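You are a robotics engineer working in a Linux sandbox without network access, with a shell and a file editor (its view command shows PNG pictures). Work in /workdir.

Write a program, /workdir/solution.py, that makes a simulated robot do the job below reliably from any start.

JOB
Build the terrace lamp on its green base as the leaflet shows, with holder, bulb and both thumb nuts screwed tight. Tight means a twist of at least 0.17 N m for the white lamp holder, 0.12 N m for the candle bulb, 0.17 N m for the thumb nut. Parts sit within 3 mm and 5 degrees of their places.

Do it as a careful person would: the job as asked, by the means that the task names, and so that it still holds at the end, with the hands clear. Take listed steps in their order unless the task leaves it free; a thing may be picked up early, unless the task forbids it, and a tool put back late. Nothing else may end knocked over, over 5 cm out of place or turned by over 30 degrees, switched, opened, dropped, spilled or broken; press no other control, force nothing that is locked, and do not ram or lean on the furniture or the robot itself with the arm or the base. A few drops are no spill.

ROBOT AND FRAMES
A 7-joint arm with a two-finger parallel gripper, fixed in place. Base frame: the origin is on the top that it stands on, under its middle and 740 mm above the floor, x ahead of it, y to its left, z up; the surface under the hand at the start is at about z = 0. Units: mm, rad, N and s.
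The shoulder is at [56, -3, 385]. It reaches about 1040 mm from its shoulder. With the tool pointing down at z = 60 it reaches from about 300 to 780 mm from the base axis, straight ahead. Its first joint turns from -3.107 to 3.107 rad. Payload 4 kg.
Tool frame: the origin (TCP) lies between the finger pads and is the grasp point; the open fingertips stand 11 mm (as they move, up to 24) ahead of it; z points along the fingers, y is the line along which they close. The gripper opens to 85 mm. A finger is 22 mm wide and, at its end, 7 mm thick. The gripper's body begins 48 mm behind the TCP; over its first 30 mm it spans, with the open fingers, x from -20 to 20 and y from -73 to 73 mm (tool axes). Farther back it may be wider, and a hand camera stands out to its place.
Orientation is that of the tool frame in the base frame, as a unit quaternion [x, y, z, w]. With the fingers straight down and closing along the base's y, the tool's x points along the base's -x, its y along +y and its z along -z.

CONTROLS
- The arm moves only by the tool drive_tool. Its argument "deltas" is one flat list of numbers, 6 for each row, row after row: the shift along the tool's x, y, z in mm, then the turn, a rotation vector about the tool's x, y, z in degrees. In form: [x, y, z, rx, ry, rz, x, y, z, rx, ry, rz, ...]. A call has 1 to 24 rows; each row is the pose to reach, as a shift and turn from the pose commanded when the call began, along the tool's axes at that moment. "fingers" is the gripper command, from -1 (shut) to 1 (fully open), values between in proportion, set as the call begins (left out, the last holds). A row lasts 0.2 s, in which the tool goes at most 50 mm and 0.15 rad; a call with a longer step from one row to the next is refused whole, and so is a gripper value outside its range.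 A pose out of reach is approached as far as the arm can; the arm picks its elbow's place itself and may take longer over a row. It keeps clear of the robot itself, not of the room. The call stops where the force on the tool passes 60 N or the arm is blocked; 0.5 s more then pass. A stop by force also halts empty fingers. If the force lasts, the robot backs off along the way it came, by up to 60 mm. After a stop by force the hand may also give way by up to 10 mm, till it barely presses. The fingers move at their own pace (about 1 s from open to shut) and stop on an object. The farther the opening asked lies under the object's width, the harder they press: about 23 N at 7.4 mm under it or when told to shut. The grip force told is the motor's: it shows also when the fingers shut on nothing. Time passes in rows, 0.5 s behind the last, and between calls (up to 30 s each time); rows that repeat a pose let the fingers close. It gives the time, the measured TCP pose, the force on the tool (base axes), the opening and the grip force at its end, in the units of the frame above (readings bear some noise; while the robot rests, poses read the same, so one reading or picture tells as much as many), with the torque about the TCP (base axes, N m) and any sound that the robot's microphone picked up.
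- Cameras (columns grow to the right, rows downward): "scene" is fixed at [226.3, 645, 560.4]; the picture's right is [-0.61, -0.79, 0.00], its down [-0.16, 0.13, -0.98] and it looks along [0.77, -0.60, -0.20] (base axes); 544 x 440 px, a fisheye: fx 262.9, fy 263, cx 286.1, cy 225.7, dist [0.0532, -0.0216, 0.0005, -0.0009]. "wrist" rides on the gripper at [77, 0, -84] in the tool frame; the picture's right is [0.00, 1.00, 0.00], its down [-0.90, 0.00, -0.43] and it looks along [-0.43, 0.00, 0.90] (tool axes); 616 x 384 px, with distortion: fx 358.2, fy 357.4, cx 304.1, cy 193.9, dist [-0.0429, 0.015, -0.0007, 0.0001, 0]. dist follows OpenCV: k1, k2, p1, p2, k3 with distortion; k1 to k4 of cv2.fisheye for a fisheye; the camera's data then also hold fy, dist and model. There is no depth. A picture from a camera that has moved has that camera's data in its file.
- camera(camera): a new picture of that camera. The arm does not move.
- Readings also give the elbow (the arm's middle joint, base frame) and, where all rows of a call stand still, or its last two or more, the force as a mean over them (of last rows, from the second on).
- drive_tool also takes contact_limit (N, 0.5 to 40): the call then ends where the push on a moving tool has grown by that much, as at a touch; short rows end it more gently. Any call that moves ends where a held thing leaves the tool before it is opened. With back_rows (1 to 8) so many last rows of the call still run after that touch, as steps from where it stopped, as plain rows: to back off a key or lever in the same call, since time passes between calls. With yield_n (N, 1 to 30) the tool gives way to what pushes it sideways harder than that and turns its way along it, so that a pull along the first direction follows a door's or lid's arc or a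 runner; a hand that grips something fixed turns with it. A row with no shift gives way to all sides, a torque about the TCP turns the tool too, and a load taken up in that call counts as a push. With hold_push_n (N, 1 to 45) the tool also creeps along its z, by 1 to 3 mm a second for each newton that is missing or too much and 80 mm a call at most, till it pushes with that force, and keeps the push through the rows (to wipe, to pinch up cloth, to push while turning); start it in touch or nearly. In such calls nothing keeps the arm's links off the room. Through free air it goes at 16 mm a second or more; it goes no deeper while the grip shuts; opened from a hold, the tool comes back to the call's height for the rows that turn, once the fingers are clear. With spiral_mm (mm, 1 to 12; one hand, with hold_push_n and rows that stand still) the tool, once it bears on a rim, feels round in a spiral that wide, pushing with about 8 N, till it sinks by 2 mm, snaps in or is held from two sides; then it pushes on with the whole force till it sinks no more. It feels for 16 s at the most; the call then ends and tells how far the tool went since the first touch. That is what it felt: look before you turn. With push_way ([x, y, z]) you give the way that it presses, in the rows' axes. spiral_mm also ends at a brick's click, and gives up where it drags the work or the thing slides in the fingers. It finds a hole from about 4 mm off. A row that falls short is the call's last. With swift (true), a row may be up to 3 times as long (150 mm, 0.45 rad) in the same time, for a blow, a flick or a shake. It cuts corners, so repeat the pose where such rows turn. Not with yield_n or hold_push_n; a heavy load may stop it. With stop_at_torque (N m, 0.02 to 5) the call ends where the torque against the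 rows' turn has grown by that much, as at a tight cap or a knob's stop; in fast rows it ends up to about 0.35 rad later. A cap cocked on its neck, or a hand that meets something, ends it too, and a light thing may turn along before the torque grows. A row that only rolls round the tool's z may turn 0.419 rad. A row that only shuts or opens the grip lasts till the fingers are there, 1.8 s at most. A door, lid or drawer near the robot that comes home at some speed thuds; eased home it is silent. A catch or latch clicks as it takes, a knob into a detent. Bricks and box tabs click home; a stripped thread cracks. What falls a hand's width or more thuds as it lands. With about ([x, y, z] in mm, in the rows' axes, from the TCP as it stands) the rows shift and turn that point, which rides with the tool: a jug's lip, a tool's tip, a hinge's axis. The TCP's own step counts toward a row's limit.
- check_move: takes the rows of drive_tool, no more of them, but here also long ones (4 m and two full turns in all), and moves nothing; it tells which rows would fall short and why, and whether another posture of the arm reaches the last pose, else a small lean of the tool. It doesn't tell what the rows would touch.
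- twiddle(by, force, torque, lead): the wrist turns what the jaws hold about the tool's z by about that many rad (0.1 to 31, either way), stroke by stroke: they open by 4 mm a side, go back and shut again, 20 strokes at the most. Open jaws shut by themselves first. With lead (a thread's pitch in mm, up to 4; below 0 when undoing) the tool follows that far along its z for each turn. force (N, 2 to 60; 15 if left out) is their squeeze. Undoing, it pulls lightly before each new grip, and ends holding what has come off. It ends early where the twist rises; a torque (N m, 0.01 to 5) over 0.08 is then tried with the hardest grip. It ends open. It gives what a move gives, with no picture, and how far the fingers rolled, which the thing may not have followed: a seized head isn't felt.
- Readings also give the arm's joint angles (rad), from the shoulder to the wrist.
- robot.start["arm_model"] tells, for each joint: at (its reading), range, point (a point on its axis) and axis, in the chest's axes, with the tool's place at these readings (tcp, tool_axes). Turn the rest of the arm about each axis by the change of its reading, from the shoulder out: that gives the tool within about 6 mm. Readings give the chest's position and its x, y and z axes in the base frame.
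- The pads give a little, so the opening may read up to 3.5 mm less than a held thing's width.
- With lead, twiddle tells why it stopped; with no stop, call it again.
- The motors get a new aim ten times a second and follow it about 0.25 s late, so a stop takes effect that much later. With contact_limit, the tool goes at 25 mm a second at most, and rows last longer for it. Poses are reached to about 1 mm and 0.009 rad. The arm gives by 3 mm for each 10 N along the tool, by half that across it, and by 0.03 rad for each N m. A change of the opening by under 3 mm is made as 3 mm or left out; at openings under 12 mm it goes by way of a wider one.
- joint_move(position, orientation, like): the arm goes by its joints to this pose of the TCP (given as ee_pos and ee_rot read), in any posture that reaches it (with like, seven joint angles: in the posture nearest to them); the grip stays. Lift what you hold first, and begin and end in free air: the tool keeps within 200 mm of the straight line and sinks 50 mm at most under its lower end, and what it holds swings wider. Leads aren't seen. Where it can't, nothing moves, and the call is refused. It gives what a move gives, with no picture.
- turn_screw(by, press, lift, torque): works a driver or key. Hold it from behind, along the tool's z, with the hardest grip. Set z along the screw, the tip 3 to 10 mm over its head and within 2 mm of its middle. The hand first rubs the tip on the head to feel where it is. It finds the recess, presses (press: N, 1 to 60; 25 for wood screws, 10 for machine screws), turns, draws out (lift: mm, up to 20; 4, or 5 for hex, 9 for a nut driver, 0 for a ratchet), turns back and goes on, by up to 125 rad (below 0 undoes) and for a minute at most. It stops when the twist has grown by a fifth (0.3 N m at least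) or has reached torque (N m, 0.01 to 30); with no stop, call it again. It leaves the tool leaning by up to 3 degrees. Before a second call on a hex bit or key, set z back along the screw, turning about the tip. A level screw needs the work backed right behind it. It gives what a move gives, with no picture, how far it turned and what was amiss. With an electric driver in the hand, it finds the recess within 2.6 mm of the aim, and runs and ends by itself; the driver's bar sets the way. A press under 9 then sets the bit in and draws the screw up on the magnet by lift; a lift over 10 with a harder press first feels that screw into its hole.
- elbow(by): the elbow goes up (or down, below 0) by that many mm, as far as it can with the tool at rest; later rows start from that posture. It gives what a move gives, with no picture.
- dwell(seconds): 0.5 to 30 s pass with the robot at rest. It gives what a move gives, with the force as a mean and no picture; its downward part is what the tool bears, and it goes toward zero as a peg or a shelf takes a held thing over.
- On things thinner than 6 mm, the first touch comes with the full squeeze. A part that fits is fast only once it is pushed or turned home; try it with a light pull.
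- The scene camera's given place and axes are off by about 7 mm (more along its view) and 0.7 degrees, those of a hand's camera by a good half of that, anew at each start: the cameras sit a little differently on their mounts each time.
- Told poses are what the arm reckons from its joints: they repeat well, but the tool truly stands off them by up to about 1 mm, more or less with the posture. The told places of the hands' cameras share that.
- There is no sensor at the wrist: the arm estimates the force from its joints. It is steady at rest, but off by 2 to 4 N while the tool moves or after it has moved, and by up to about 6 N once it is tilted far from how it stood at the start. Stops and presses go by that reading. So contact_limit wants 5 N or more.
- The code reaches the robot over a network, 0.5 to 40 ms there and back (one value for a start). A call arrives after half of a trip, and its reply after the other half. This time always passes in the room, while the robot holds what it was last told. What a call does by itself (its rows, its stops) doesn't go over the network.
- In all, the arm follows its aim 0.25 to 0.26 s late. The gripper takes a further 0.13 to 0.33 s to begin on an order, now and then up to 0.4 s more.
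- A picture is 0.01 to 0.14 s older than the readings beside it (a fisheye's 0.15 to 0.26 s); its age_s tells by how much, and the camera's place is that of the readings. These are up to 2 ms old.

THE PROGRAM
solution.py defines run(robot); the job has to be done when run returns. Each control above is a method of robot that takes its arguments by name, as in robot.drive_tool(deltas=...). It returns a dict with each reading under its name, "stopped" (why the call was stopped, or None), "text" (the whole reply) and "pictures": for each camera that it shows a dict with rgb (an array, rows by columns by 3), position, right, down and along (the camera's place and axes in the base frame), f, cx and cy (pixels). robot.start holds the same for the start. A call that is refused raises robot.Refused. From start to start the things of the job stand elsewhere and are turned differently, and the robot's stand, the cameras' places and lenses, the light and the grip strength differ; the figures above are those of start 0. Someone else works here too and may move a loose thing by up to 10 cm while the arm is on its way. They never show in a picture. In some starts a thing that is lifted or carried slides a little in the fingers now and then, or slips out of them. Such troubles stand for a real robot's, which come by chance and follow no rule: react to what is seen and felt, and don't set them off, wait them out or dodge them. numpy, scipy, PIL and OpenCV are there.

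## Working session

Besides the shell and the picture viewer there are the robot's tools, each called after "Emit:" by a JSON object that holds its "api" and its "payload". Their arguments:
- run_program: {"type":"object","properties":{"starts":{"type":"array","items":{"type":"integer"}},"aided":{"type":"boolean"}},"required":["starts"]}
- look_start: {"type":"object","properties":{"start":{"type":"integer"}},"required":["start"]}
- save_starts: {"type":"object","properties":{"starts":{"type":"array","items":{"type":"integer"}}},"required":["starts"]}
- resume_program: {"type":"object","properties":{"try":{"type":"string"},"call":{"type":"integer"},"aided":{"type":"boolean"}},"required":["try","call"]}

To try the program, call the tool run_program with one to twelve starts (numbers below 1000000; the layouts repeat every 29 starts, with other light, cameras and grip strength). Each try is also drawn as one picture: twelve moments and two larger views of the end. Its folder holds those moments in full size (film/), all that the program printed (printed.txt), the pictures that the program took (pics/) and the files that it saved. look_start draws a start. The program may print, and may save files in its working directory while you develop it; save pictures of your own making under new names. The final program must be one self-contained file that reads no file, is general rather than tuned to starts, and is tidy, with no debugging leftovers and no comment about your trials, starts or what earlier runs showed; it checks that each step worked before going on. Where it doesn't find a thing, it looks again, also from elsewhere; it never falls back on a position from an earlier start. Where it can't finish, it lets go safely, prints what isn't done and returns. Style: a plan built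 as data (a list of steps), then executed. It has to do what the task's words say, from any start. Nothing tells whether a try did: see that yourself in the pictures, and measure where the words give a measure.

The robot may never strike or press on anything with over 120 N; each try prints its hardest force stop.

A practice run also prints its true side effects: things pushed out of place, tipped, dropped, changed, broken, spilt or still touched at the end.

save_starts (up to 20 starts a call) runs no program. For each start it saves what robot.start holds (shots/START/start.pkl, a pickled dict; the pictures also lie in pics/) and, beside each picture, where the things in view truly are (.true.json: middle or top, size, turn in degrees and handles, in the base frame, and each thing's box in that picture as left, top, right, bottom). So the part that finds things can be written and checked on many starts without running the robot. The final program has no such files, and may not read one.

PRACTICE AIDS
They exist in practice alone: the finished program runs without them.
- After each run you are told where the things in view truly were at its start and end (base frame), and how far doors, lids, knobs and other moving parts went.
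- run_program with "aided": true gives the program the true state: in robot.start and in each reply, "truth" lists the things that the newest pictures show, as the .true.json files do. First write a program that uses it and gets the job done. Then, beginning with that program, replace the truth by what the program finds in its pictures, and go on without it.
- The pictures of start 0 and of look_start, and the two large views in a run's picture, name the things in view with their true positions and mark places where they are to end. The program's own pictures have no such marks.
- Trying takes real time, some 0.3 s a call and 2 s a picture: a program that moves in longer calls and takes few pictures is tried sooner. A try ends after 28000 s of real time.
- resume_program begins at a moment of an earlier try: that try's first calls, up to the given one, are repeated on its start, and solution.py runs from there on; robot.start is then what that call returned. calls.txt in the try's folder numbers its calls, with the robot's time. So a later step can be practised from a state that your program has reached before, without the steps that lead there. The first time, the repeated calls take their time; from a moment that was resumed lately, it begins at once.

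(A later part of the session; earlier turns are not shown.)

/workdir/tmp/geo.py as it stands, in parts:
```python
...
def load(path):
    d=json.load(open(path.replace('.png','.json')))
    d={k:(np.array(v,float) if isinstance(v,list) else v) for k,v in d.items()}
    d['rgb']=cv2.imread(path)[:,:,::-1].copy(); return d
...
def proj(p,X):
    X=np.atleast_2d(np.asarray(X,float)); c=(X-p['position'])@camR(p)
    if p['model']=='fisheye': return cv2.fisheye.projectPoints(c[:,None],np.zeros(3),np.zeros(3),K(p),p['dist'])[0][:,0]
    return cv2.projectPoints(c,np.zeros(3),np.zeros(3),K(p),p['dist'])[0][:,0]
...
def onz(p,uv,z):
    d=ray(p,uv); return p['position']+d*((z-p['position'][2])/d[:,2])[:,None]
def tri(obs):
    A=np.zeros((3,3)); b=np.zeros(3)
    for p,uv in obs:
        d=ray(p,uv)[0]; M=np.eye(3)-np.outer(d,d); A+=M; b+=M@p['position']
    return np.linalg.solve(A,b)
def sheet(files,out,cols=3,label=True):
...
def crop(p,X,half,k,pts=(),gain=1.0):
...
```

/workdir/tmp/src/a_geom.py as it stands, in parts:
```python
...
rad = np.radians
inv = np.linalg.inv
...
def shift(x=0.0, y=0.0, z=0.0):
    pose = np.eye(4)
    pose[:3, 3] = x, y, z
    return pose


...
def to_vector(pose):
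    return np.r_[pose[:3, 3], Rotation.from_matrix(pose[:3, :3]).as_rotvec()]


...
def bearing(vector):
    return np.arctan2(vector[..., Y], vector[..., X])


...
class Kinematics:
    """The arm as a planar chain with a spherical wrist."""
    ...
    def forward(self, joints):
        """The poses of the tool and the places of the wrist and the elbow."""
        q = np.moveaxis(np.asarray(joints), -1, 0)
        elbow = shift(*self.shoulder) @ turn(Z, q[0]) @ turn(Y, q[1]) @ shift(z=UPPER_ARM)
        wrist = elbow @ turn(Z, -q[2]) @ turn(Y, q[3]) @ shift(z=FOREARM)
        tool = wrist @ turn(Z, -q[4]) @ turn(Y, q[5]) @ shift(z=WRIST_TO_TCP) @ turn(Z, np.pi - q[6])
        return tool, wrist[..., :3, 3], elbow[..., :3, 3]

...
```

```bash
cd /workdir; ls runs | tail -13; ls runs/030*/ runs/030*/pics; cat runs/030*/printed.txt
```

```text
029_start0
030_start29
030_start30
030_start31
030_start32
030_start33
030_start34
030_start35
030_start36
030_start37
030_start38
030_start39
030_start40
runs/030_start29/:
calls.txt
film
film.png
pics
printed.txt
solution.py

runs/030_start29/pics:
000_scene.json
000_scene.png
000_wrist.json
000_wrist.png
004_wrist.json
004_wrist.png
006_wrist.json
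006_wrist.png

runs/030_start30/:
calls.txt
film
film.png
pics
printed.txt
solution.py

runs/030_start30/pics:
000_scene.json
000_scene.png
000_wrist.json
000_wrist.png
004_wrist.json
004_wrist.png
006_wrist.json
006_wrist.png
008_wrist.json
008_wrist.png
011_wrist.json
011_wrist.png

runs/030_start31/:
calls.txt
film
film.png
pics
printed.txt
solution.py

runs/030_start31/pics:
000_scene.json
000_scene.png
000_wrist.json
000_wrist.png
004_wrist.json
004_wrist.png
006_wrist.json
006_wrist.png
008_wrist.json
008_wrist.png
011_wrist.json
011_wrist.png

runs/030_start32/:
calls.txt
film
film.png
pics
printed.txt
solution.py

runs/030_start32/pics:
000_scene.json
000_scene.png
000_wrist.json
000_wrist.png
004_wrist.json
004_wrist.png
006_wrist.json
006_wrist.png
008_wrist.json
008_wrist.png
011_wrist.json
011_wrist.png

runs/030_start33/:
calls.txt
film
film.png
pics
printed.txt
solution.py

runs/030_start33/pics:
000_scene.json
000_scene.png
000_wrist.json
000_wrist.png
004_wrist.json
004_wrist.png
006_wrist.json
006_wrist.png
008_wrist.json
008_wrist.png
011_wrist.json
011_wrist.png

runs/030_start34/:
calls.txt
film
film.png
pics
printed.txt
solution.py

runs/030_start34/pics:
000_scene.json
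000_scene.png
000_wrist.json
000_wrist.png
004_wrist.json
004_wrist.png
006_wrist.json
006_wrist.png
008_wrist.json
008_wrist.png
011_wrist.json
011_wrist.png

runs/030_start35/:
calls.txt
film
film.png
pics
printed.txt
solution.py

runs/030_start35/pics:
000_scene.json
000_scene.png
000_wrist.json
000_wrist.png
004_wrist.json
004_wrist.png
006_wrist.json
006_wrist.png
008_wrist.json
008_wrist.png

runs/030_start36/:
calls.txt
film
film.png
pics
printed.txt
solution.py

runs/030_start36/pics:
000_scene.json
000_scene.png
000_wrist.json
000_wrist.png
004_wrist.json
004_wrist.png
006_wrist.json
006_wrist.png

runs/030_start37/:
calls.txt
film
film.png
pics
printed.txt
solution.py

runs/030_start37/pics:
000_scene.json
000_scene.png
000_wrist.json
000_wrist.png

runs/030_start38/:
calls.txt
film
film.png
pics
printed.txt
solution.py

runs/030_start38/pics:
000_scene.json
000_scene.png
000_wrist.json
000_wrist.png
004_wrist.json
004_wrist.png
006_wrist.json
006_wrist.png

runs/030_start39/:
calls.txt
film
film.png
pics
printed.txt
solution.py

runs/030_start39/pics:
000_scene.json
000_scene.png
000_wrist.json
000_wrist.png
004_wrist.json
004_wrist.png

runs/030_start40/:
calls.txt
film
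film.png
pics
printed.txt
solution.py

runs/030_start40/pics:
000_scene.json
000_scene.png
000_wrist.json
000_wrist.png
004_wrist.json
004_wrist.png
006_wrist.json
006_wrist.png
008_wrist.json
008_wrist.png
011_wrist.json
011_wrist.png
t: 1.3
ee_pos: [487.9, 40.0, 428.7]
ee_rot: [0.0, 1.0, 0.0, 0.001]
force: [-0.5, 1.5, 0.0]
moment: [-0.37, -0.07, -0.12]
width: 85.1
grasp_force: 0.0
joint angles: [-0.649, 0.572, -1.288, 1.417, 0.548, 1.548, 2.541]
elbow: [231.0, -143.2, 741.9]
joints allow a turn about the tool's z of: [6.109, -0.873]
chest position: [-0.1, -0.0, 384.9]
chest axes: [[1.0, 0.0, 0.0], [0.0, 1.0, 0.0], [0.0, 0.0, 1.0]] []
5.0 True [ 0.09 -0.17  0.    2.06  0.    0.63  0.  ] 9.2 [0.042, -0.162, -0.033, 2.056, -0.024, 0.642, 0.03] None [ 0.3 -0.4 -0.1]
base [ 518.90225821 -211.84359009   30.        ] 0.8286734
15.0 True [ 0.27 -0.17  0.    2.06  0.    0.63  0.  ] 10.4 [0.248, -0.164, -0.019, 2.059, 0.005, 0.637, -0.007] None [-0.4  0.8 -0.3]
Traceback (most recent call last):
  File "solution.py", line 232, in run
    view(b + side * rad(k))
    ~~~~^^^^^^^^^^^^^^^^^^^
  File "solution.py", line 219, in view
    o = robot.joint_move(position=g[:3, 3].tolist(), orientation=Rotation.from_matrix(g[:3, :3]).as_quat().tolist(), like=q.tolist())
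Refused: it found no way there; nothing moved
t: 1.1
ee_pos: [102.6, -532.9, 390.3]
ee_rot: [-0.001, 1.0, -0.001, 0.0]
force: [0.3, -0.2, 0.4]
moment: [0.04, 0.1, 0.06]
width: 85.2
grasp_force: 0.1
joint angles: [-1.286, 0.567, 0.387, 1.159, -0.206, 1.45, -1.499]
elbow: [117.9, -221.0, 737.9]
joints allow a turn about the tool's z of: [1.745, -5.236]
chest position: [-0.1, -0.0, 384.8]
chest axes: [[1.0, 0.0, 0.0], [0.0, 1.0, 0.0], [0.0, 0.0, 1.0]] []
-85.0 True [-1.49 -0.17  0.    2.06  0.    0.64  0.  ] 6.1 [-1.398, -0.171, 0.084, 2.066, 0.026, 0.632, -0.019] None [0.3 0.4 0.5]
base [ 208.02607255 -519.89213046   30.        ] 0.61213565
-114.0 True [-1.99 -0.17  0.    2.06  0.    0.64  0.  ] 8.1 [-1.916, -0.166, 0.068, 2.063, 0.023, 0.635, -0.019] None [-0.2 -0.3 -0.2]
-74.0 True [-1.29 -0.17  0.    2.06  0.    0.64  0.  ] 10.5 [-1.258, -0.166, 0.033, 2.059, 0.007, 0.639, -0.005] None [ 0.5 -0.1  0.3]
-34.0 True [-0.6  -0.17  0.    2.06  0.    0.64  0.  ] 13.0 [-0.588, -0.168, 0.01, 2.065, -0.002, 0.63, 0.003] None [-0.  -0.2 -0.2]
t: 1.1
ee_pos: [135.6, -435.8, 445.6]
ee_rot: [-0.001, 1.0, -0.001, 0.0]
force: [-1.6, 0.8, -1.8]
moment: [-0.05, -0.26, -0.07]
width: 85.2
grasp_force: 0.1
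joint angles: [-1.269, 0.309, 0.192, 1.363, -0.059, 1.473, -1.682]
elbow: [93.2, -125.0, 784.9]
joints allow a turn about the tool's z of: [1.396, -5.585]
chest position: [0.0, -0.0, 384.8]
chest axes: [[1.0, 0.0, 0.0], [0.0, 1.0, 0.0], [0.0, 0.0, 1.0]] []
-80.0 True [-1.4  -0.17  0.    2.06  0.    0.64  0.  ] 6.7 [-1.353, -0.164, 0.042, 2.059, 0.019, 0.639, -0.012] None [ 0.1 -0.1 -0.5]
base [ 479.17805032 -233.99720282   30.        ] 0.4045211
-69.0 True [-1.21 -0.17  0.    2.06  0.    0.64  0.  ] 8.0 [-1.18, -0.169, 0.019, 2.066, 0.017, 0.628, -0.017] None [ 0.8  0.4 -0.1]
-29.0 True [-0.51 -0.17  0.    2.06  0.    0.64  0.  ] 10.5 [-0.511, -0.162, 0.003, 2.056, -0.005, 0.642, 0.014] None [ 0.3 -0.2 -0.3]
11.0 True [ 0.19 -0.17  0.    2.06  0.    0.64  0.  ] 12.9 [0.169, -0.164, -0.017, 2.058, 0.002, 0.641, 0.002] None [-0.3  0.6  0.1]
t: 1.1
ee_pos: [479.8, 53.5, 468.4]
ee_rot: [0.0, 1.0, 0.0, 0.002]
force: [-0.4, -0.8, -1.1]
moment: [0.04, -0.07, -0.14]
width: 85.2
grasp_force: 0.0
joint angles: [-0.553, 0.443, -1.096, 1.33, 0.393, 1.593, 2.653]
elbow: [203.8, -100.0, 766.9]
joints allow a turn about the tool's z of: [6.109, -0.873]
chest position: [-0.0, 0.1, 384.8]
chest axes: [[1.0, 0.0, 0.0], [0.0, 1.0, 0.0], [0.0, 0.0, 1.0]] []
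7.0 True [ 0.13 -0.17  0.    2.06  0.    0.64  0.  ] 9.4 [0.08, -0.166, -0.035, 2.061, -0.017, 0.634, 0.019] None [-0.3  0.2 -0.2]
base [534.80666658 171.7826305   30.        ] 0.8364069
-20.0 True [-0.35 -0.17  0.    2.06  0.    0.64  0.  ] 11.4 [-0.3, -0.169, 0.052, 2.063, 0.002, 0.635, 0.003] None [-0.1  0.2  0.6]
20.0 True [ 0.35 -0.17  0.    2.06  0.    0.64  0.  ] 13.8 [0.311, -0.166, -0.033, 2.061, -0.007, 0.635, 0.01] None [-0.7  0.8 -0.3]
60.0 True [ 1.05 -0.17  0.    2.06  0.    0.64  0.  ] 16.3 [1.005, -0.168, -0.031, 2.065, -0.01, 0.63, 0.012] None [-0.2 -0.3  0.6]
t: 1.2
ee_pos: [495.2, -229.2, 437.5]
ee_rot: [0.0, 1.0, -0.001, 0.001]
force: [2.6, -1.1, -0.5]
moment: [0.19, 0.43, -0.1]
width: 85.2
grasp_force: 0.1
joint angles: [-0.176, 0.457, 0.531, 1.211, -0.225, 1.529, -2.473]
elbow: [244.0, -38.9, 761.1]
joints allow a turn about the tool's z of: [0.698, -6.283]
chest position: [0.0, 0.1, 384.9]
chest axes: [[1.0, 0.0, 0.0], [0.0, 1.0, 0.0], [0.0, 0.0, 1.0]] []
-28.0 True [-0.49 -0.17  0.    2.06  0.    0.63  0.  ] 9.0 [-0.429, -0.169, 0.051, 2.065, 0.017, 0.634, -0.01] None [-0.5 -0.  -0.5]
base [529.21891853 107.91070705  30.        ] 0.6020226
-27.0 True [-0.47 -0.17  0.    2.06  0.    0.63  0.  ] 9.8 [-0.426, -0.168, 0.04, 2.063, 0.019, 0.634, -0.017] None [-0.5 -0.  -0.1]
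13.0 True [ 0.23 -0.17  0.    2.06  0.    0.63  0.  ] 12.3 [0.202, -0.164, -0.014, 2.061, -0.014, 0.635, 0.017] None [ 0.2  0.2 -0.5]
53.0 True [ 0.92 -0.17  0.    2.06  0.    0.63  0.  ] 14.9 [0.911, -0.164, -0.009, 2.058, -0.005, 0.639, 0.007] None [-0.8  0.7 -0.3]
t: 1.3
ee_pos: [541.7, -11.7, 440.4]
ee_rot: [0.001, 1.0, 0.0, 0.001]
force: [1.0, 0.5, -0.7]
moment: [0.15, 0.32, 0.14]
width: 85.1
grasp_force: 0.0
joint angles: [-0.627, 0.691, -1.276, 1.201, 0.661, 1.676, 2.655]
elbow: [268.2, -163.0, 712.9]
joints allow a turn about the tool's z of: [6.283, -0.698]
chest position: [-0.0, -0.0, 384.7]
chest axes: [[1.0, 0.0, 0.0], [0.0, 1.0, 0.0], [0.0, 0.0, 1.0]] []
-1.0 True [-0.02 -0.17  0.    2.06  0.    0.64  0.  ] 9.6 [-0.077, -0.166, -0.038, 2.061, -0.024, 0.634, 0.033] None [-0.2  0.5  0. ]
base [541.31666958 251.10732229  30.        ] 0.8941106
-12.0 True [-0.22 -0.17  0.    2.06  0.    0.64  0.  ] 10.8 [-0.169, -0.168, 0.051, 2.063, 0.005, 0.634, 0.003] None [-0.1 -1.1 -0.2]
28.0 True [ 0.48 -0.17  0.    2.06  0.    0.64  0.  ] 13.2 [0.435, -0.166, -0.035, 2.059, -0.016, 0.637, 0.023] None [-0.2 -0.1  0.1]
68.0 True [ 1.18 -0.17  0.    2.06  0.    0.64  0.  ] 15.7 [1.134, -0.164, -0.037, 2.058, -0.014, 0.642, 0.016] None [-0.6  0.1 -0.1]
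t: 1.1
ee_pos: [306.6, 359.2, 477.3]
ee_rot: [0.0, 1.0, 0.001, 0.001]
force: [-2.6, -0.4, 0.7]
moment: [-0.02, -0.56, -0.1]
width: 85.3
grasp_force: 0.0
joint angles: [0.878, 0.297, -0.127, 1.281, 0.037, 1.566, 2.142]
elbow: [141.7, 90.0, 787.9]
joints allow a turn about the tool's z of: [5.411, -1.047]
chest position: [-0.1, 0.1, 384.5]
chest axes: [[1.0, 0.0, 0.0], [0.0, 1.0, 0.0], [0.0, 0.0, 1.0]] []
55.0 True [ 0.97 -0.17  0.    2.06  0.    0.64  0.  ] 8.0 [0.92, -0.164, -0.033, 2.059, -0.024, 0.637, 0.03] None [ 0.1 -0.1 -0.1]
base [203.97706166 393.13919048  30.        ] 0.31052944
30.0 True [ 0.52 -0.17  0.    2.06  0.    0.64  0.  ] 9.9 [0.513, -0.166, 0.0, 2.065, -0.01, 0.627, 0.014] None [ 0.6  0.4 -0.3]
70.0 True [ 1.22 -0.17  0.    2.06  0.    0.64  0.  ] 12.4 [1.178, -0.164, -0.031, 2.059, -0.014, 0.639, 0.019] None [ 0.2  0.  -0.2]
Traceback (most recent call last):
  File "solution.py", line 232, in run
    view(b + side * rad(k))
    ~~~~^^^^^^^^^^^^^^^^^^^
  File "solution.py", line 219, in view
    o = robot.joint_move(position=g[:3, 3].tolist(), orientation=Rotation.from_matrix(g[:3, :3]).as_quat().tolist(), like=q.tolist())
Refused: it found no way there; nothing moved
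t: 1.3
ee_pos: [537.4, 81.6, 443.1]
ee_rot: [-0.001, 1.0, 0.0, 0.002]
force: [0.9, 0.4, -0.8]
moment: [-0.2, 0.18, 0.19]
width: 85.2
grasp_force: 0.0
joint angles: [-0.37, 0.602, -1.052, 1.187, 0.517, 1.616, 2.576]
elbow: [275.0, -92.9, 734.9]
joints allow a turn about the tool's z of: [6.109, -0.873]
chest position: [0.1, -0.1, 384.8]
chest axes: [[1.0, 0.0, 0.0], [0.0, 1.0, 0.0], [0.0, 0.0, 1.0]] []
10.0 True [ 0.17 -0.17  0.    2.06  0.    0.64  0.  ] 9.3 [0.157, -0.166, -0.002, 2.063, -0.012, 0.632, 0.019] None [ 0.1 -0.3 -0.5]
base [ 494.56684129 -172.90274559   30.        ] 0.31707317
18.0 True [ 0.32 -0.17  0.    2.06  0.    0.64  0.  ] 10.5 [0.305, -0.164, -0.01, 2.059, -0.002, 0.635, 0.002] None [0.3 0.  0.3]
Traceback (most recent call last):
  File "solution.py", line 232, in run
    view(b + side * rad(k))
    ~~~~^^^^^^^^^^^^^^^^^^^
  File "solution.py", line 219, in view
    o = robot.joint_move(position=g[:3, 3].tolist(), orientation=Rotation.from_matrix(g[:3, :3]).as_quat().tolist(), like=q.tolist())
Refused: it found no way there; nothing moved
t: 1.1
ee_pos: [325.3, -325.5, 484.1]
ee_rot: [0.0, 1.0, -0.001, 0.001]
force: [1.9, 0.5, -2.5]
moment: [-0.03, 0.2, -0.23]
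width: 85.1
grasp_force: 0.1
joint angles: [-0.822, 0.25, 0.094, 1.318, -0.024, 1.574, -2.229]
elbow: [127.0, -80.1, 791.8]
joints allow a turn about the tool's z of: [0.873, -6.109]
chest position: [-0.1, -0.0, 384.8]
chest axes: [[1.0, 0.0, 0.0], [0.0, 1.0, 0.0], [0.0, 0.0, 1.0]] []
Traceback (most recent call last):
  File "solution.py", line 222, in run
    p = view(az)
  File "solution.py", line 219, in view
    o = robot.joint_move(position=g[:3, 3].tolist(), orientation=Rotation.from_matrix(g[:3, :3]).as_quat().tolist(), like=q.tolist())
Refused: it found no way there; nothing moved
t: 1.1
ee_pos: [88.0, 451.7, 473.8]
ee_rot: [0.0, 1.0, 0.002, 0.0]
force: [0.3, 1.7, -1.1]
moment: [-0.15, -0.02, 0.03]
width: 85.1
grasp_force: 0.1
joint angles: [1.367, 0.344, -0.215, 1.23, 0.072, 1.573, 1.574]
elbow: [94.0, 136.0, 780.9]
joints allow a turn about the tool's z of: [0.0, -1.571]
chest position: [-0.0, -0.2, 384.9]
chest axes: [[1.0, 0.0, 0.0], [0.0, 1.0, 0.0], [0.0, 0.0, 1.0]] []
86.0 True [ 1.51 -0.17  0.    2.06  0.    0.63  0.  ] 6.3 [1.484, -0.166, -0.012, 2.061, -0.017, 0.635, 0.026] None [0.  0.2 0. ]
base [-101.30486427  379.88527043   30.        ] 0.27245688
73.0 True [ 1.27 -0.17  0.    2.06  0.    0.63  0.  ] 7.7 [1.246, -0.166, -0.009, 2.063, -0.033, 0.635, 0.044] None [-0.1 -0.3 -0.3]
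Traceback (most recent call last):
  File "solution.py", line 232, in run
    view(b + side * rad(k))
    ~~~~^^^^^^^^^^^^^^^^^^^
  File "solution.py", line 219, in view
    o = robot.joint_move(position=g[:3, 3].tolist(), orientation=Rotation.from_matrix(g[:3, :3]).as_quat().tolist(), like=q.tolist())
Refused: it found no way there; nothing moved
t: 1.1
ee_pos: [222.7, 384.9, 465.6]
ee_rot: [0.0, 1.0, 0.001, 0.0]
force: [0.2, 0.4, 1.0]
moment: [-0.16, 0.06, 0.07]
width: 85.2
grasp_force: 0.0
joint angles: [1.08, 0.253, -0.119, 1.374, 0.028, 1.515, 1.944]
elbow: [114.1, 90.0, 792.0]
joints allow a turn about the tool's z of: [4.014, -1.222]
chest position: [0.0, -0.1, 384.8]
chest axes: [[1.0, 0.0, 0.0], [0.0, 1.0, 0.0], [0.0, 0.0, 1.0]] []
67.0 True [ 1.17 -0.17  0.    2.06  0.    0.64  0.  ] 7.4 [1.107, -0.164, -0.047, 2.058, -0.031, 0.641, 0.04] None [ 0.  -0.1  0.4]
base [336.79648138 606.34352499  30.        ] 0.32183224
Traceback (most recent call last):
  File "solution.py", line 232, in run
    view(b + side * rad(k))
    ~~~~^^^^^^^^^^^^^^^^^^^
  File "solution.py", line 219, in view
    o = robot.joint_move(position=g[:3, 3].tolist(), orientation=Rotation.from_matrix(g[:3, :3]).as_quat().tolist(), like=q.tolist())
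Refused: it found no way there; nothing moved
t: 1.1
ee_pos: [71.7, -462.3, 478.3]
ee_rot: [0.001, 1.0, -0.001, 0.0]
force: [0.5, 0.1, -2.0]
moment: [0.0, 0.12, -0.13]
width: 85.1
grasp_force: 0.1
joint angles: [-1.477, 0.356, 0.112, 1.187, -0.038, 1.599, -1.564]
elbow: [68.0, -147.2, 779.0]
joints allow a turn about the tool's z of: [1.571, -5.411]
chest position: [-0.0, -0.2, 384.7]
chest axes: [[1.0, 0.0, 0.0], [0.0, 1.0, 0.0], [0.0, 0.0, 1.0]] []
-89.0 True [-1.55 -0.17  0.    2.06  0.    0.64  0.  ] 6.3 [-1.487, -0.168, 0.054, 2.063, 0.016, 0.635, -0.016] None [0.  0.2 0.1]
base [ 171.51355374 -561.77818396   30.        ] 0.7120761
-119.0 True [-2.07 -0.17  0.    2.06  0.    0.64  0.  ] 8.4 [-2.004, -0.166, 0.063, 2.059, 0.021, 0.641, -0.014] None [-0.3  0.4 -0.3]
-79.0 True [-1.37 -0.17  0.    2.06  0.    0.64  0.  ] 10.7 [-1.408, -0.164, -0.021, 2.058, -0.021, 0.637, 0.021] None [ 0.1 -0.3  0. ]
-39.0 True [-0.68 -0.17  0.    2.06  0.    0.64  0.  ] 13.3 [-0.703, -0.166, -0.023, 2.061, -0.002, 0.634, 0.002] None [-0.1  0.   0.1]
```

View /workdir/runs/030_start29/film.png

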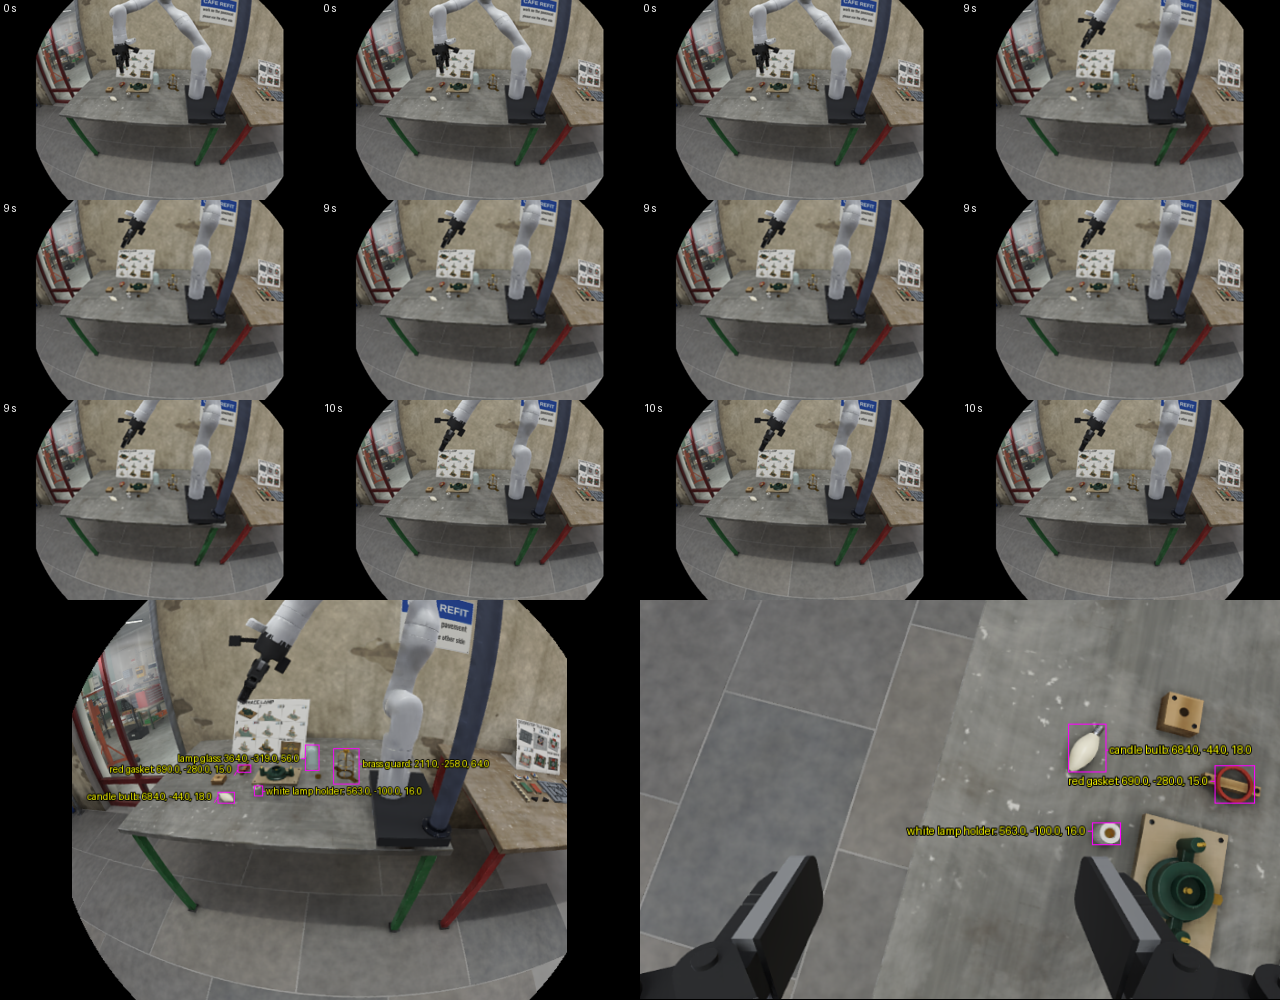

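```bash
cd /workdir; python - <<'E'
import sys; sys.path.insert(0,'tmp')
from geo import *
fs=[f'shots/{s}/pics/000_scene.png' for s in range(29)]+sorted(glob.glob('runs/030*/pics/000_scene.png'))
ims=[]
for f in fs:
    p=load(f); u=proj(p,[[-60,0,100]])[0]
    if 90<u[0]<450 and 60<u[1]<380 and (np.array([-60,0,100])-p['position'])@p['along']>0:
        print(f,p['position'],u.round())
        pts=[np.linspace([-150,-150,0],[150,-150,0],16),np.linspace([-150,150,0],[150,150,0],16),np.linspace([-150,-150,0],[-150,150,0],16),np.linspace([150,-150,0],[150,150,0],16),np.linspace([-100,100,0],[-100,100,900],10)]
        ims.append(crop(p,[[-30,0,330]],(100,150),2,pts,1.4))
sheet(ims[:10],'tmp/a.png',5)
E
```

```text
shots/4/pics/000_scene.png [  53.8 -496.1  555.9] [103. 269.]
shots/10/pics/000_scene.png [  47.4 -493.7  717.6] [314. 309.]
shots/11/pics/000_scene.png [ 393.7 -497.3  557.6] [377. 241.]
shots/12/pics/000_scene.png [ 398.1 -649.6  714.1] [450. 107.]
shots/13/pics/000_scene.png [217.  493.8 557.7] [298. 257.]
shots/15/pics/000_scene.png [ 395.3 -645.   717.5] [315. 249.]
shots/16/pics/000_scene.png [  50.  -498.5  714.1] [242.  96.]
shots/19/pics/000_scene.png [ 401.5 -643.1  557.9] [ 98. 268.]
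shots/21/pics/000_scene.png [  55.  -645.   717.9] [107. 341.]
shots/24/pics/000_scene.png [396.9 494.1 557.3] [342. 225.]
shots/26/pics/000_scene.png [218.6 494.  556.7] [344. 222.]
shots/28/pics/000_scene.png [ 52.7 643.  558.9] [403. 300.]
runs/030_start29/pics/000_scene.png [220.4 643.7 556.9] [388. 211.]
runs/030_start30/pics/000_scene.png [ 392.9 -647.3  719. ] [410. 318.]
runs/030_start36/pics/000_scene.png [ 400.  -494.8  715.7] [145. 229.]
runs/030_start37/pics/000_scene.png [ 397.4 -644.1  717. ] [242. 227.]
```

View /workdir/tmp/a.png

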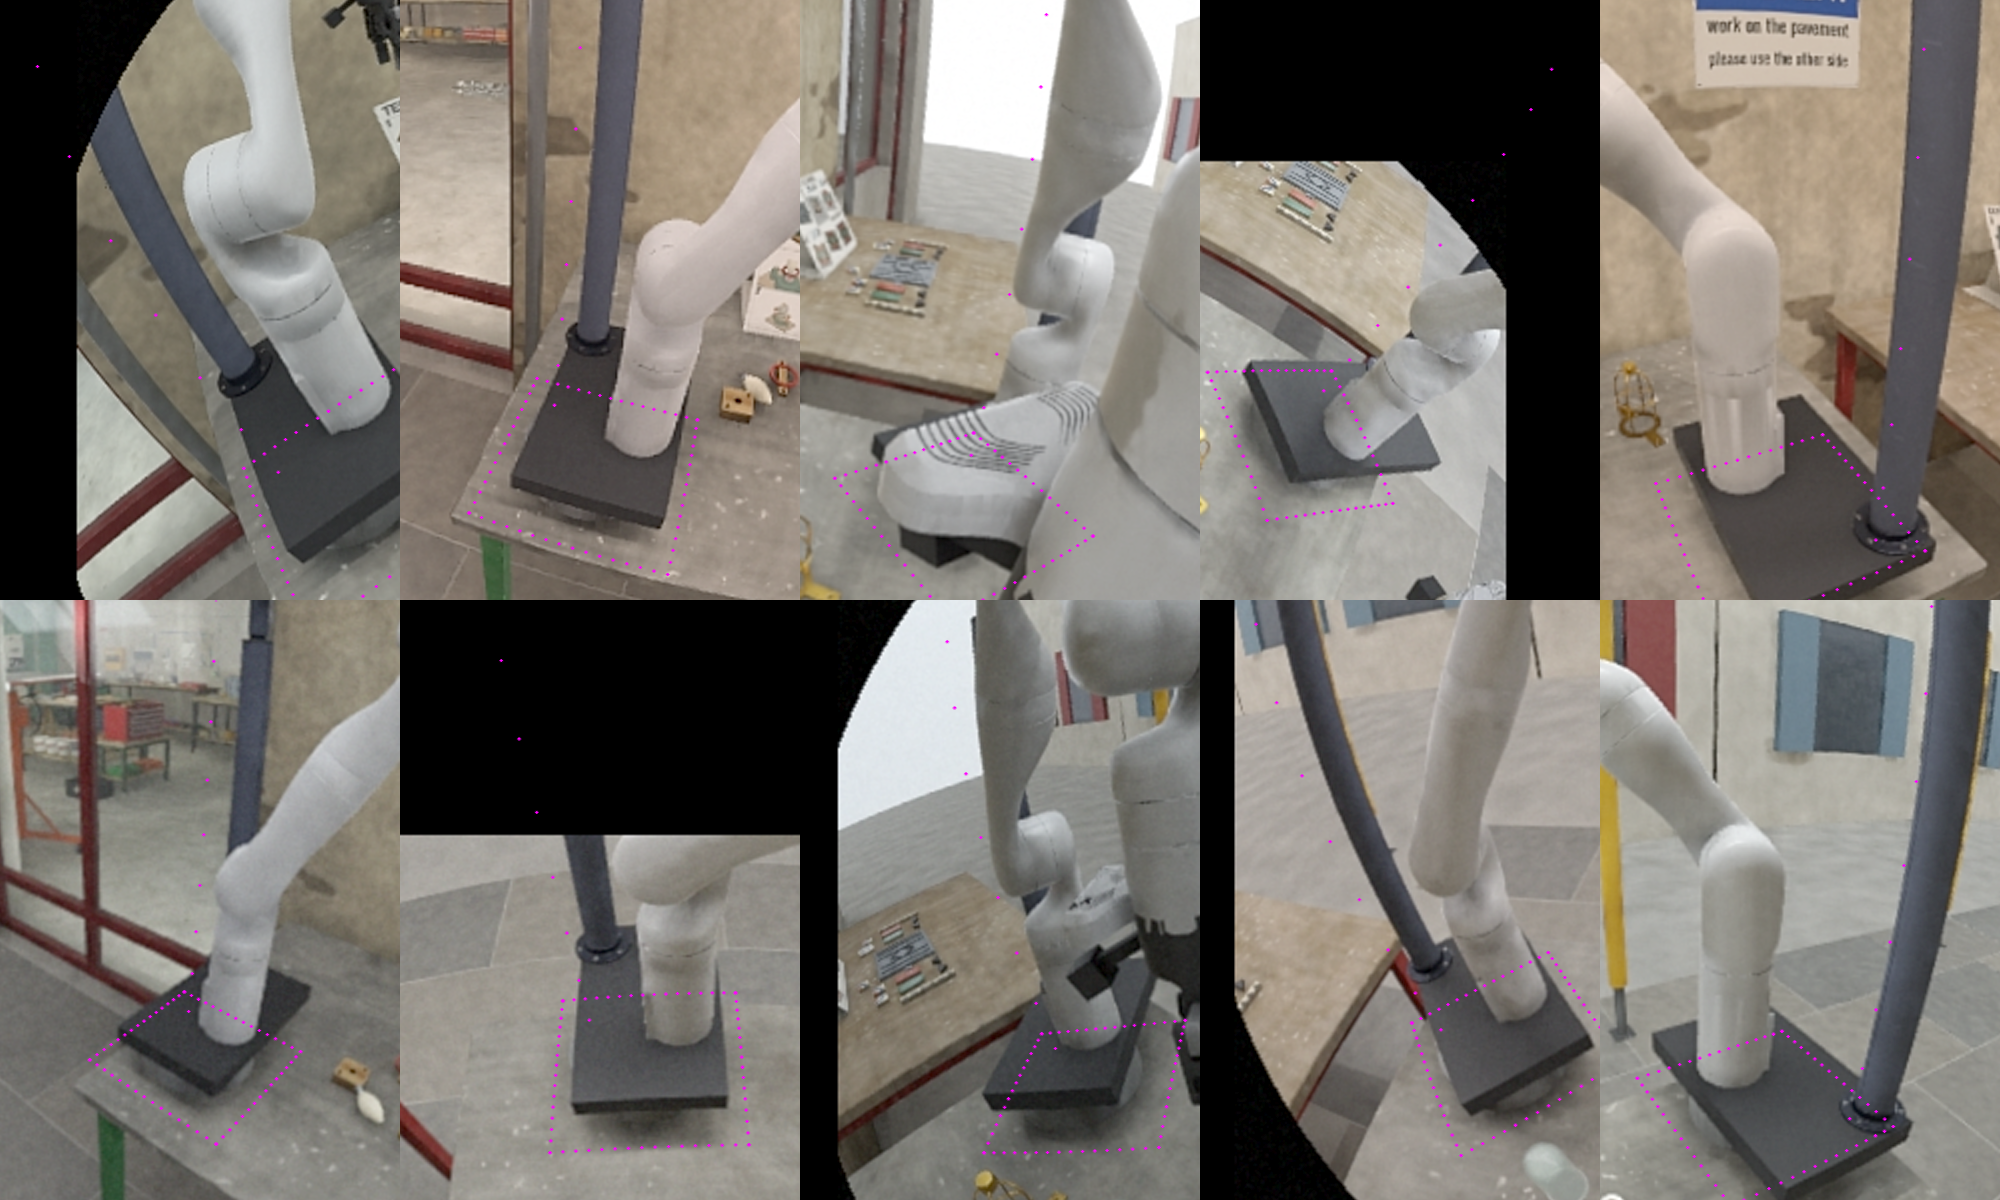

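```bash
cd /workdir; python - <<'E'
import sys; sys.path.insert(0,'tmp')
from geo import *
def px(s,cell,xy):
    p=load(f'shots/{s}/pics/000_scene.png'); u=proj(p,[[-30,0,330]])[0]-[100,150]
    return p,u+(np.array(xy)-[400*(cell%5),600*(cell//5)])/2
for name,obs in dict(mast=[(4,0,(245,365)),(10,1,(590,338)),(13,4,(1893,528)),(16,6,(601,945)),(21,8,(1430,963)),(24,9,(1873,1112))],
   rr=[(4,0,(297,540)),(10,1,(511,480)),(15,5,(119,1030)),(16,6,(572,1103)),(19,7,(985,1095)),(21,8,(1466,1105))],
   fr=[(10,1,(661,515)),(15,5,(211,1080)),(16,6,(728,1097)),(19,7,(1105,1095)),(21,8,(1590,1035))]).items():
    o=[px(*a) for a in obs]; print(name,tri(o).round(), [onz(p,u,100)[0][:2].round() for p,u in o])
E
```

```text
mast [-61. 174. 105.] [array([-64., 224.]), array([-67., 183.]), array([-72., 165.]), array([-69., 176.]), array([-57., 152.]), array([-47., 178.])]
rr [ -87. -135.  106.] [array([ -83., -109.]), array([ -91., -131.]), array([ -89., -131.]), array([ -95., -127.]), array([ -97., -131.]), array([ -85., -153.])]
fr [ 111. -138.  107.] [array([ 111., -118.]), array([ 104., -120.]), array([ 114., -128.]), array([ 105., -144.]), array([ 118., -154.])]
```

```bash
cd /workdir; cat > tmp/dev_jm.py <<'E'


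def pose_of(reply):
    pose = shift(*reply['ee_pos'])
    pose[:3, :3] = Rotation.from_quat(reply['ee_rot']).as_matrix()
    return pose


def run(robot):
    kin = Kinematics(robot.start)
    o = robot.drive_tool(deltas=[0, 0, -45, 0, 0, 0, 0, 0, -90, 0, 0, 0, 0, 0, -120, 0, 0, 0])
    for q2, q4, q6 in ((-.17, 2.06, .63), (0.12, 1.6, .9), (0.35, 1.5, .9)):
        out = []
        for a in (15, -25, -25, -50, -90, -110, -50, -10, 30, 70, 90, 100, 110, 60):
            q = np.array([rad(a), q2, 0, q4, 0, q6, 0])
            g = kin.forward(q)[0]
            try:
                o = robot.joint_move(position=g[:3, 3].tolist(), orientation=Rotation.from_matrix(g[:3, :3]).as_quat().tolist(), like=q.tolist())
                out.append(f'{a}:{np.abs(o["joint angles"] - q).max():.2f}')
            except robot.Refused as e:
                out.append(f'{a}:NO')
        print(q2, g[2, 3].round(), ' '.join(out))
E
cat tmp/src/a_geom.py tmp/dev_jm.py > solution.py
```

```text
(no output)
```

Emit:
{"api": "run_program", "payload": {"starts": [29,31,37], "aided": true}}

```text
start 29: the program ran to its end; ended at 79 s after 43 calls; force stops 0; side effects: none; picture: runs/031_start29/film.png
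truly, at the start (base frame, mm): red gasket middle [690.0, -280.0, 15.0], turned 90.0 degrees; lamp glass middle [364.0, -319.0, 56.0], turned -83.0 degrees; brass guard middle [211.0, -258.0, 64.0], turned 129.0 degrees; white lamp holder middle [563.0, -100.0, 16.0], turned -125.0 degrees; candle bulb middle [684.0, -44.0, 18.0], turned -129.0 degrees; thumb nut middle [482.0, -96.0, 7.0], turned -131.0 degrees
truly, at the end (base frame, mm): lamp glass middle [364.0, -319.0, 56.0], turned -83.0 degrees; brass guard middle [211.0, -258.0, 64.0], turned 129.0 degrees; candle bulb middle [684.0, -44.0, 18.0], turned -129.0 degrees
-0.17 449.0 15:0.04 -25:NO -25:NO -50:NO -90:NO -110:0.09 -50:NO -10:0.05 30:0.03 70:0.04 90:0.05 100:0.06 110:NO 60:0.02
0.12 488.0 15:0.04 -25:0.06 -25:0.06 -50:0.07 -90:0.07 -110:0.09 -50:0.06 -10:0.02 30:0.10 70:0.07 90:NO 100:NO 110:NO 60:0.00
0.35 407.0 15:0.03 -25:0.02 -25:0.02 -50:0.01 -90:0.04 -110:0.05 -50:0.02 -10:0.01 30:0.02 70:0.04 90:NO 100:NO 110:NO 60:0.01

start 31: the program ran to its end; ended at 80 s after 43 calls; force stops 0; side effects: none; picture: runs/031_start31/film.png
truly, at the start (base frame, mm): red gasket middle [640.0, -280.0, 15.0], turned 90.0 degrees; lamp glass middle [373.0, -52.0, 56.0], turned 26.0 degrees; brass guard middle [185.0, -265.0, 64.0], turned 54.0 degrees; white lamp holder middle [832.0, -244.0, 16.0], turned 124.0 degrees; candle bulb middle [597.0, -354.0, 18.0], turned -61.0 degrees; thumb nut middle [417.0, -321.0, 7.0], turned -145.0 degrees; thumb nut middle [466.0, -326.0, 7.0], turned 14.0 degrees; leaflet middle [494.0, -533.0, 133.0], turned -180.0 degrees
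truly, at the end (base frame, mm): red gasket middle [640.0, -280.0, 15.0], turned 90.0 degrees; lamp glass middle [373.0, -52.0, 56.0], turned 26.0 degrees; brass guard middle [185.0, -265.0, 64.0], turned 54.0 degrees; white lamp holder middle [832.0, -244.0, 16.0], turned 124.0 degrees; candle bulb middle [597.0, -354.0, 18.0], turned -61.0 degrees
-0.17 449.0 15:0.04 -25:0.03 -25:0.03 -50:0.01 -90:0.05 -110:0.06 -50:0.03 -10:0.03 30:0.02 70:0.04 90:0.06 100:0.06 110:NO 60:0.02
0.12 488.0 15:0.04 -25:0.07 -25:0.07 -50:0.02 -90:0.07 -110:0.06 -50:0.02 -10:0.05 30:0.09 70:0.05 90:NO 100:NO 110:NO 60:0.02
0.35 407.0 15:0.01 -25:0.01 -25:0.01 -50:0.01 -90:0.03 -110:0.04 -50:0.04 -10:0.01 30:0.02 70:0.03 90:NO 100:NO 110:NO 60:0.02

start 37: the program ran to its end; ended at 79 s after 43 calls; force stops 0; side effects: none; picture: runs/031_start37/film.png
truly, at the start (base frame, mm): red gasket middle [488.0, -21.0, 15.0], turned -137.0 degrees; lamp glass middle [697.0, -259.0, 56.0], turned -120.0 degrees; brass guard middle [619.0, -397.0, 64.0], turned -140.0 degrees; white lamp holder middle [619.0, -47.0, 16.0], turned -33.0 degrees; candle bulb middle [385.0, -142.0, 18.0], turned 145.0 degrees; thumb nut middle [476.0, -301.0, 7.0], turned 25.0 degrees; thumb nut middle [758.0, -316.0, 7.0], turned 10.0 degrees
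truly, at the end (base frame, mm): red gasket middle [488.0, -21.0, 15.0], turned -137.0 degrees; lamp glass middle [697.0, -259.0, 56.0], turned -120.0 degrees; brass guard middle [619.0, -397.0, 64.0], turned -140.0 degrees; white lamp holder middle [619.0, -47.0, 16.0], turned -33.0 degrees; candle bulb middle [385.0, -142.0, 18.0], turned 145.0 degrees; thumb nut middle [476.0, -301.0, 7.0], turned 25.0 degrees; thumb nut middle [758.0, -316.0, 7.0], turned 10.0 degrees
-0.17 449.0 15:0.03 -25:NO -25:NO -50:NO -90:NO -110:0.10 -50:NO -10:0.02 30:0.06 70:0.06 90:0.06 100:0.07 110:NO 60:0.02
0.12 488.0 15:0.06 -25:0.07 -25:0.06 -50:0.07 -90:0.06 -110:0.07 -50:0.01 -10:0.08 30:0.08 70:0.05 90:NO 100:NO 110:NO 60:0.02
0.35 407.0 15:0.01 -25:0.01 -25:0.01 -50:0.01 -90:0.03 -110:0.04 -50:0.01 -10:0.00 30:0.03 70:0.05 90:NO 100:NO 110:NO 60:0.00
```

```bash
cd /workdir; cat > tmp/dev_jm.py <<'E'


def pose_of(reply):
    pose = shift(*reply['ee_pos'])
    pose[:3, :3] = Rotation.from_quat(reply['ee_rot']).as_matrix()
    return pose


def run(robot):
    kin = Kinematics(robot.start)
    o = robot.drive_tool(deltas=[0, 0, -45, 0, 0, 0, 0, 0, -90, 0, 0, 0, 0, 0, -120, 0, 0, 0])
    def jm(q):
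        g = kin.forward(q)[0]
        return robot.joint_move(position=g[:3, 3].tolist(), orientation=Rotation.from_matrix(g[:3, :3]).as_quat().tolist(), like=q.tolist())
    for (q2, q4, q6), azs in (((-.17, 2.06, .63), (10, -10, -25, -50)), ((0.35, 1.5, .9), (70, 80, 90, 100, 110)), ((0.8, 1.2, .9), (70, 80, 90, 100, 110))):
        Q = [np.array([rad(a), q2, 0, q4, 0, q6, 0]) for a in azs]
        o = jm(Q[0])
        rows = [to_vector(inv(pose_of(o)) @ kin.forward(q)[0]) * [1, 1, 1, 57.3, 57.3, 57.3] for q in Q[1:]]
        print(robot.check_move(deltas=np.ravel(rows).tolist())['text'][:400])
        ok = []
        for a in np.linspace(azs[0], azs[-1], 11)[1:]:
            try:
                jm(np.array([rad(a), q2, 0, q4, 0, q6, 0])); ok.append(round(a))
            except robot.Refused:
                pass
        print(ok)
        robot.camera(camera='scene')
E
cat tmp/src/a_geom.py tmp/dev_jm.py > solution.py
```

```text
(no output)
```

Emit:
{"api": "run_program", "payload": {"starts": [29], "aided": true}}

```text
start 29: the program ran to its end; ended at 33 s after 40 calls; force stops 0; side effects: none; picture: runs/032_start29/film.png
truly, at the start (base frame, mm): red gasket middle [690.0, -280.0, 15.0], turned 90.0 degrees; lamp glass middle [364.0, -319.0, 56.0], turned -83.0 degrees; brass guard middle [211.0, -258.0, 64.0], turned 129.0 degrees; white lamp holder middle [563.0, -100.0, 16.0], turned -125.0 degrees; candle bulb middle [684.0, -44.0, 18.0], turned -129.0 degrees; thumb nut middle [482.0, -96.0, 7.0], turned -131.0 degrees
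truly, at the end (base frame, mm): red gasket middle [690.0, -280.0, 15.0], turned 90.0 degrees; lamp glass middle [364.0, -319.0, 56.0], turned -83.0 degrees; brass guard middle [211.0, -258.0, 64.0], turned 129.0 degrees; white lamp holder middle [563.0, -100.0, 16.0], turned -125.0 degrees; candle bulb middle [684.0, -44.0, 18.0], turned -129.0 degrees
every row is in reach
[4, -2, -8, -14]
every row is in reach
[74, 78, 82, 86]
every row is in reach
[74, 78, 82, 86, 90, 94, 98, 102, 106, 110]
```

```bash
cd /workdir; python - <<'E'
import sys; sys.path.insert(0,'tmp')
from geo import *
sheet(sorted(glob.glob('runs/032*/pics/*scene.png'))[1:],'tmp/a.png',3)
E
```

```text
(no output)
```

View /workdir/tmp/a.png

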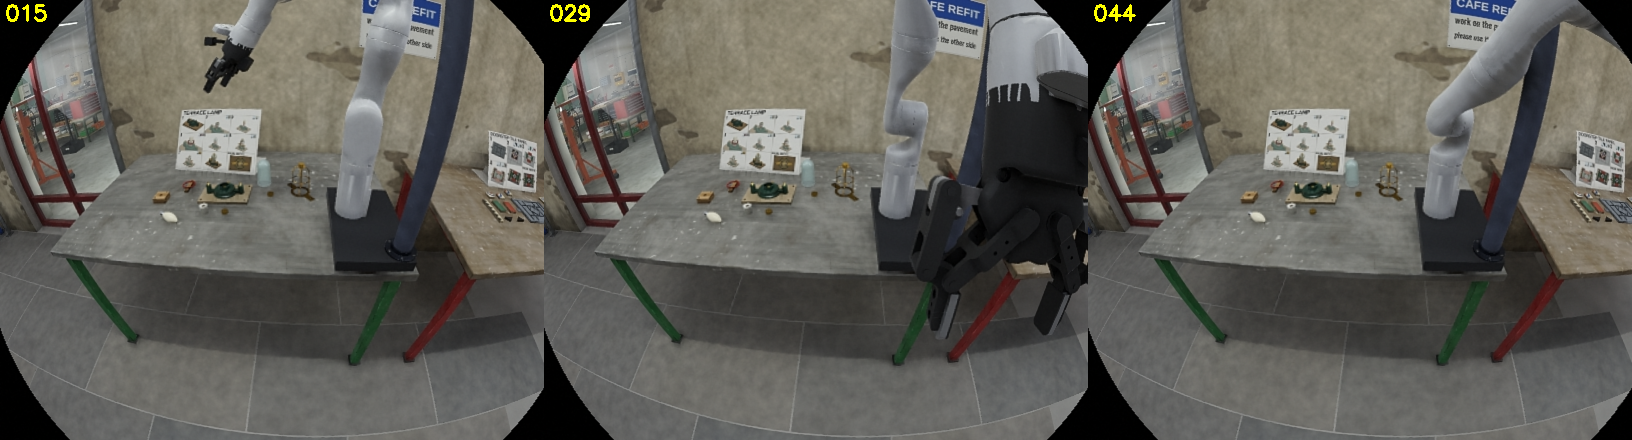

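```bash
cd /workdir; cat > tmp/dev_survey.py <<'E'


def run(robot):
    kin = Kinematics(robot.start)
    az = bearing(np.array(robot.start['ee_pos']) - kin.shoulder)
    o = robot.drive_tool(deltas=[0, 0, -45, 0, 0, 0, 0, 0, -90, 0, 0, 0, 0, 0, -120, 0, 0, 0])
    leans = [33, 12]
    for a in np.unique(np.clip(az + rad([-70, -35, 0, 35, 70]), rad(-125), rad(70))):
        for lean in leans:
            q = np.array([a, .12, 0, 1.65, 0, np.pi - 1.77 - rad(lean), 0])
            g = kin.forward(q)[0]
            try:
                robot.joint_move(position=g[:3, 3].tolist(), orientation=Rotation.from_matrix(g[:3, :3]).as_quat().tolist(), like=q.tolist())
                robot.camera(camera='wrist')
            except robot.Refused:
                print('refused', q)
        leans.reverse()
E
cat tmp/src/a_geom.py tmp/dev_survey.py > solution.py
```

```text
(no output)
```

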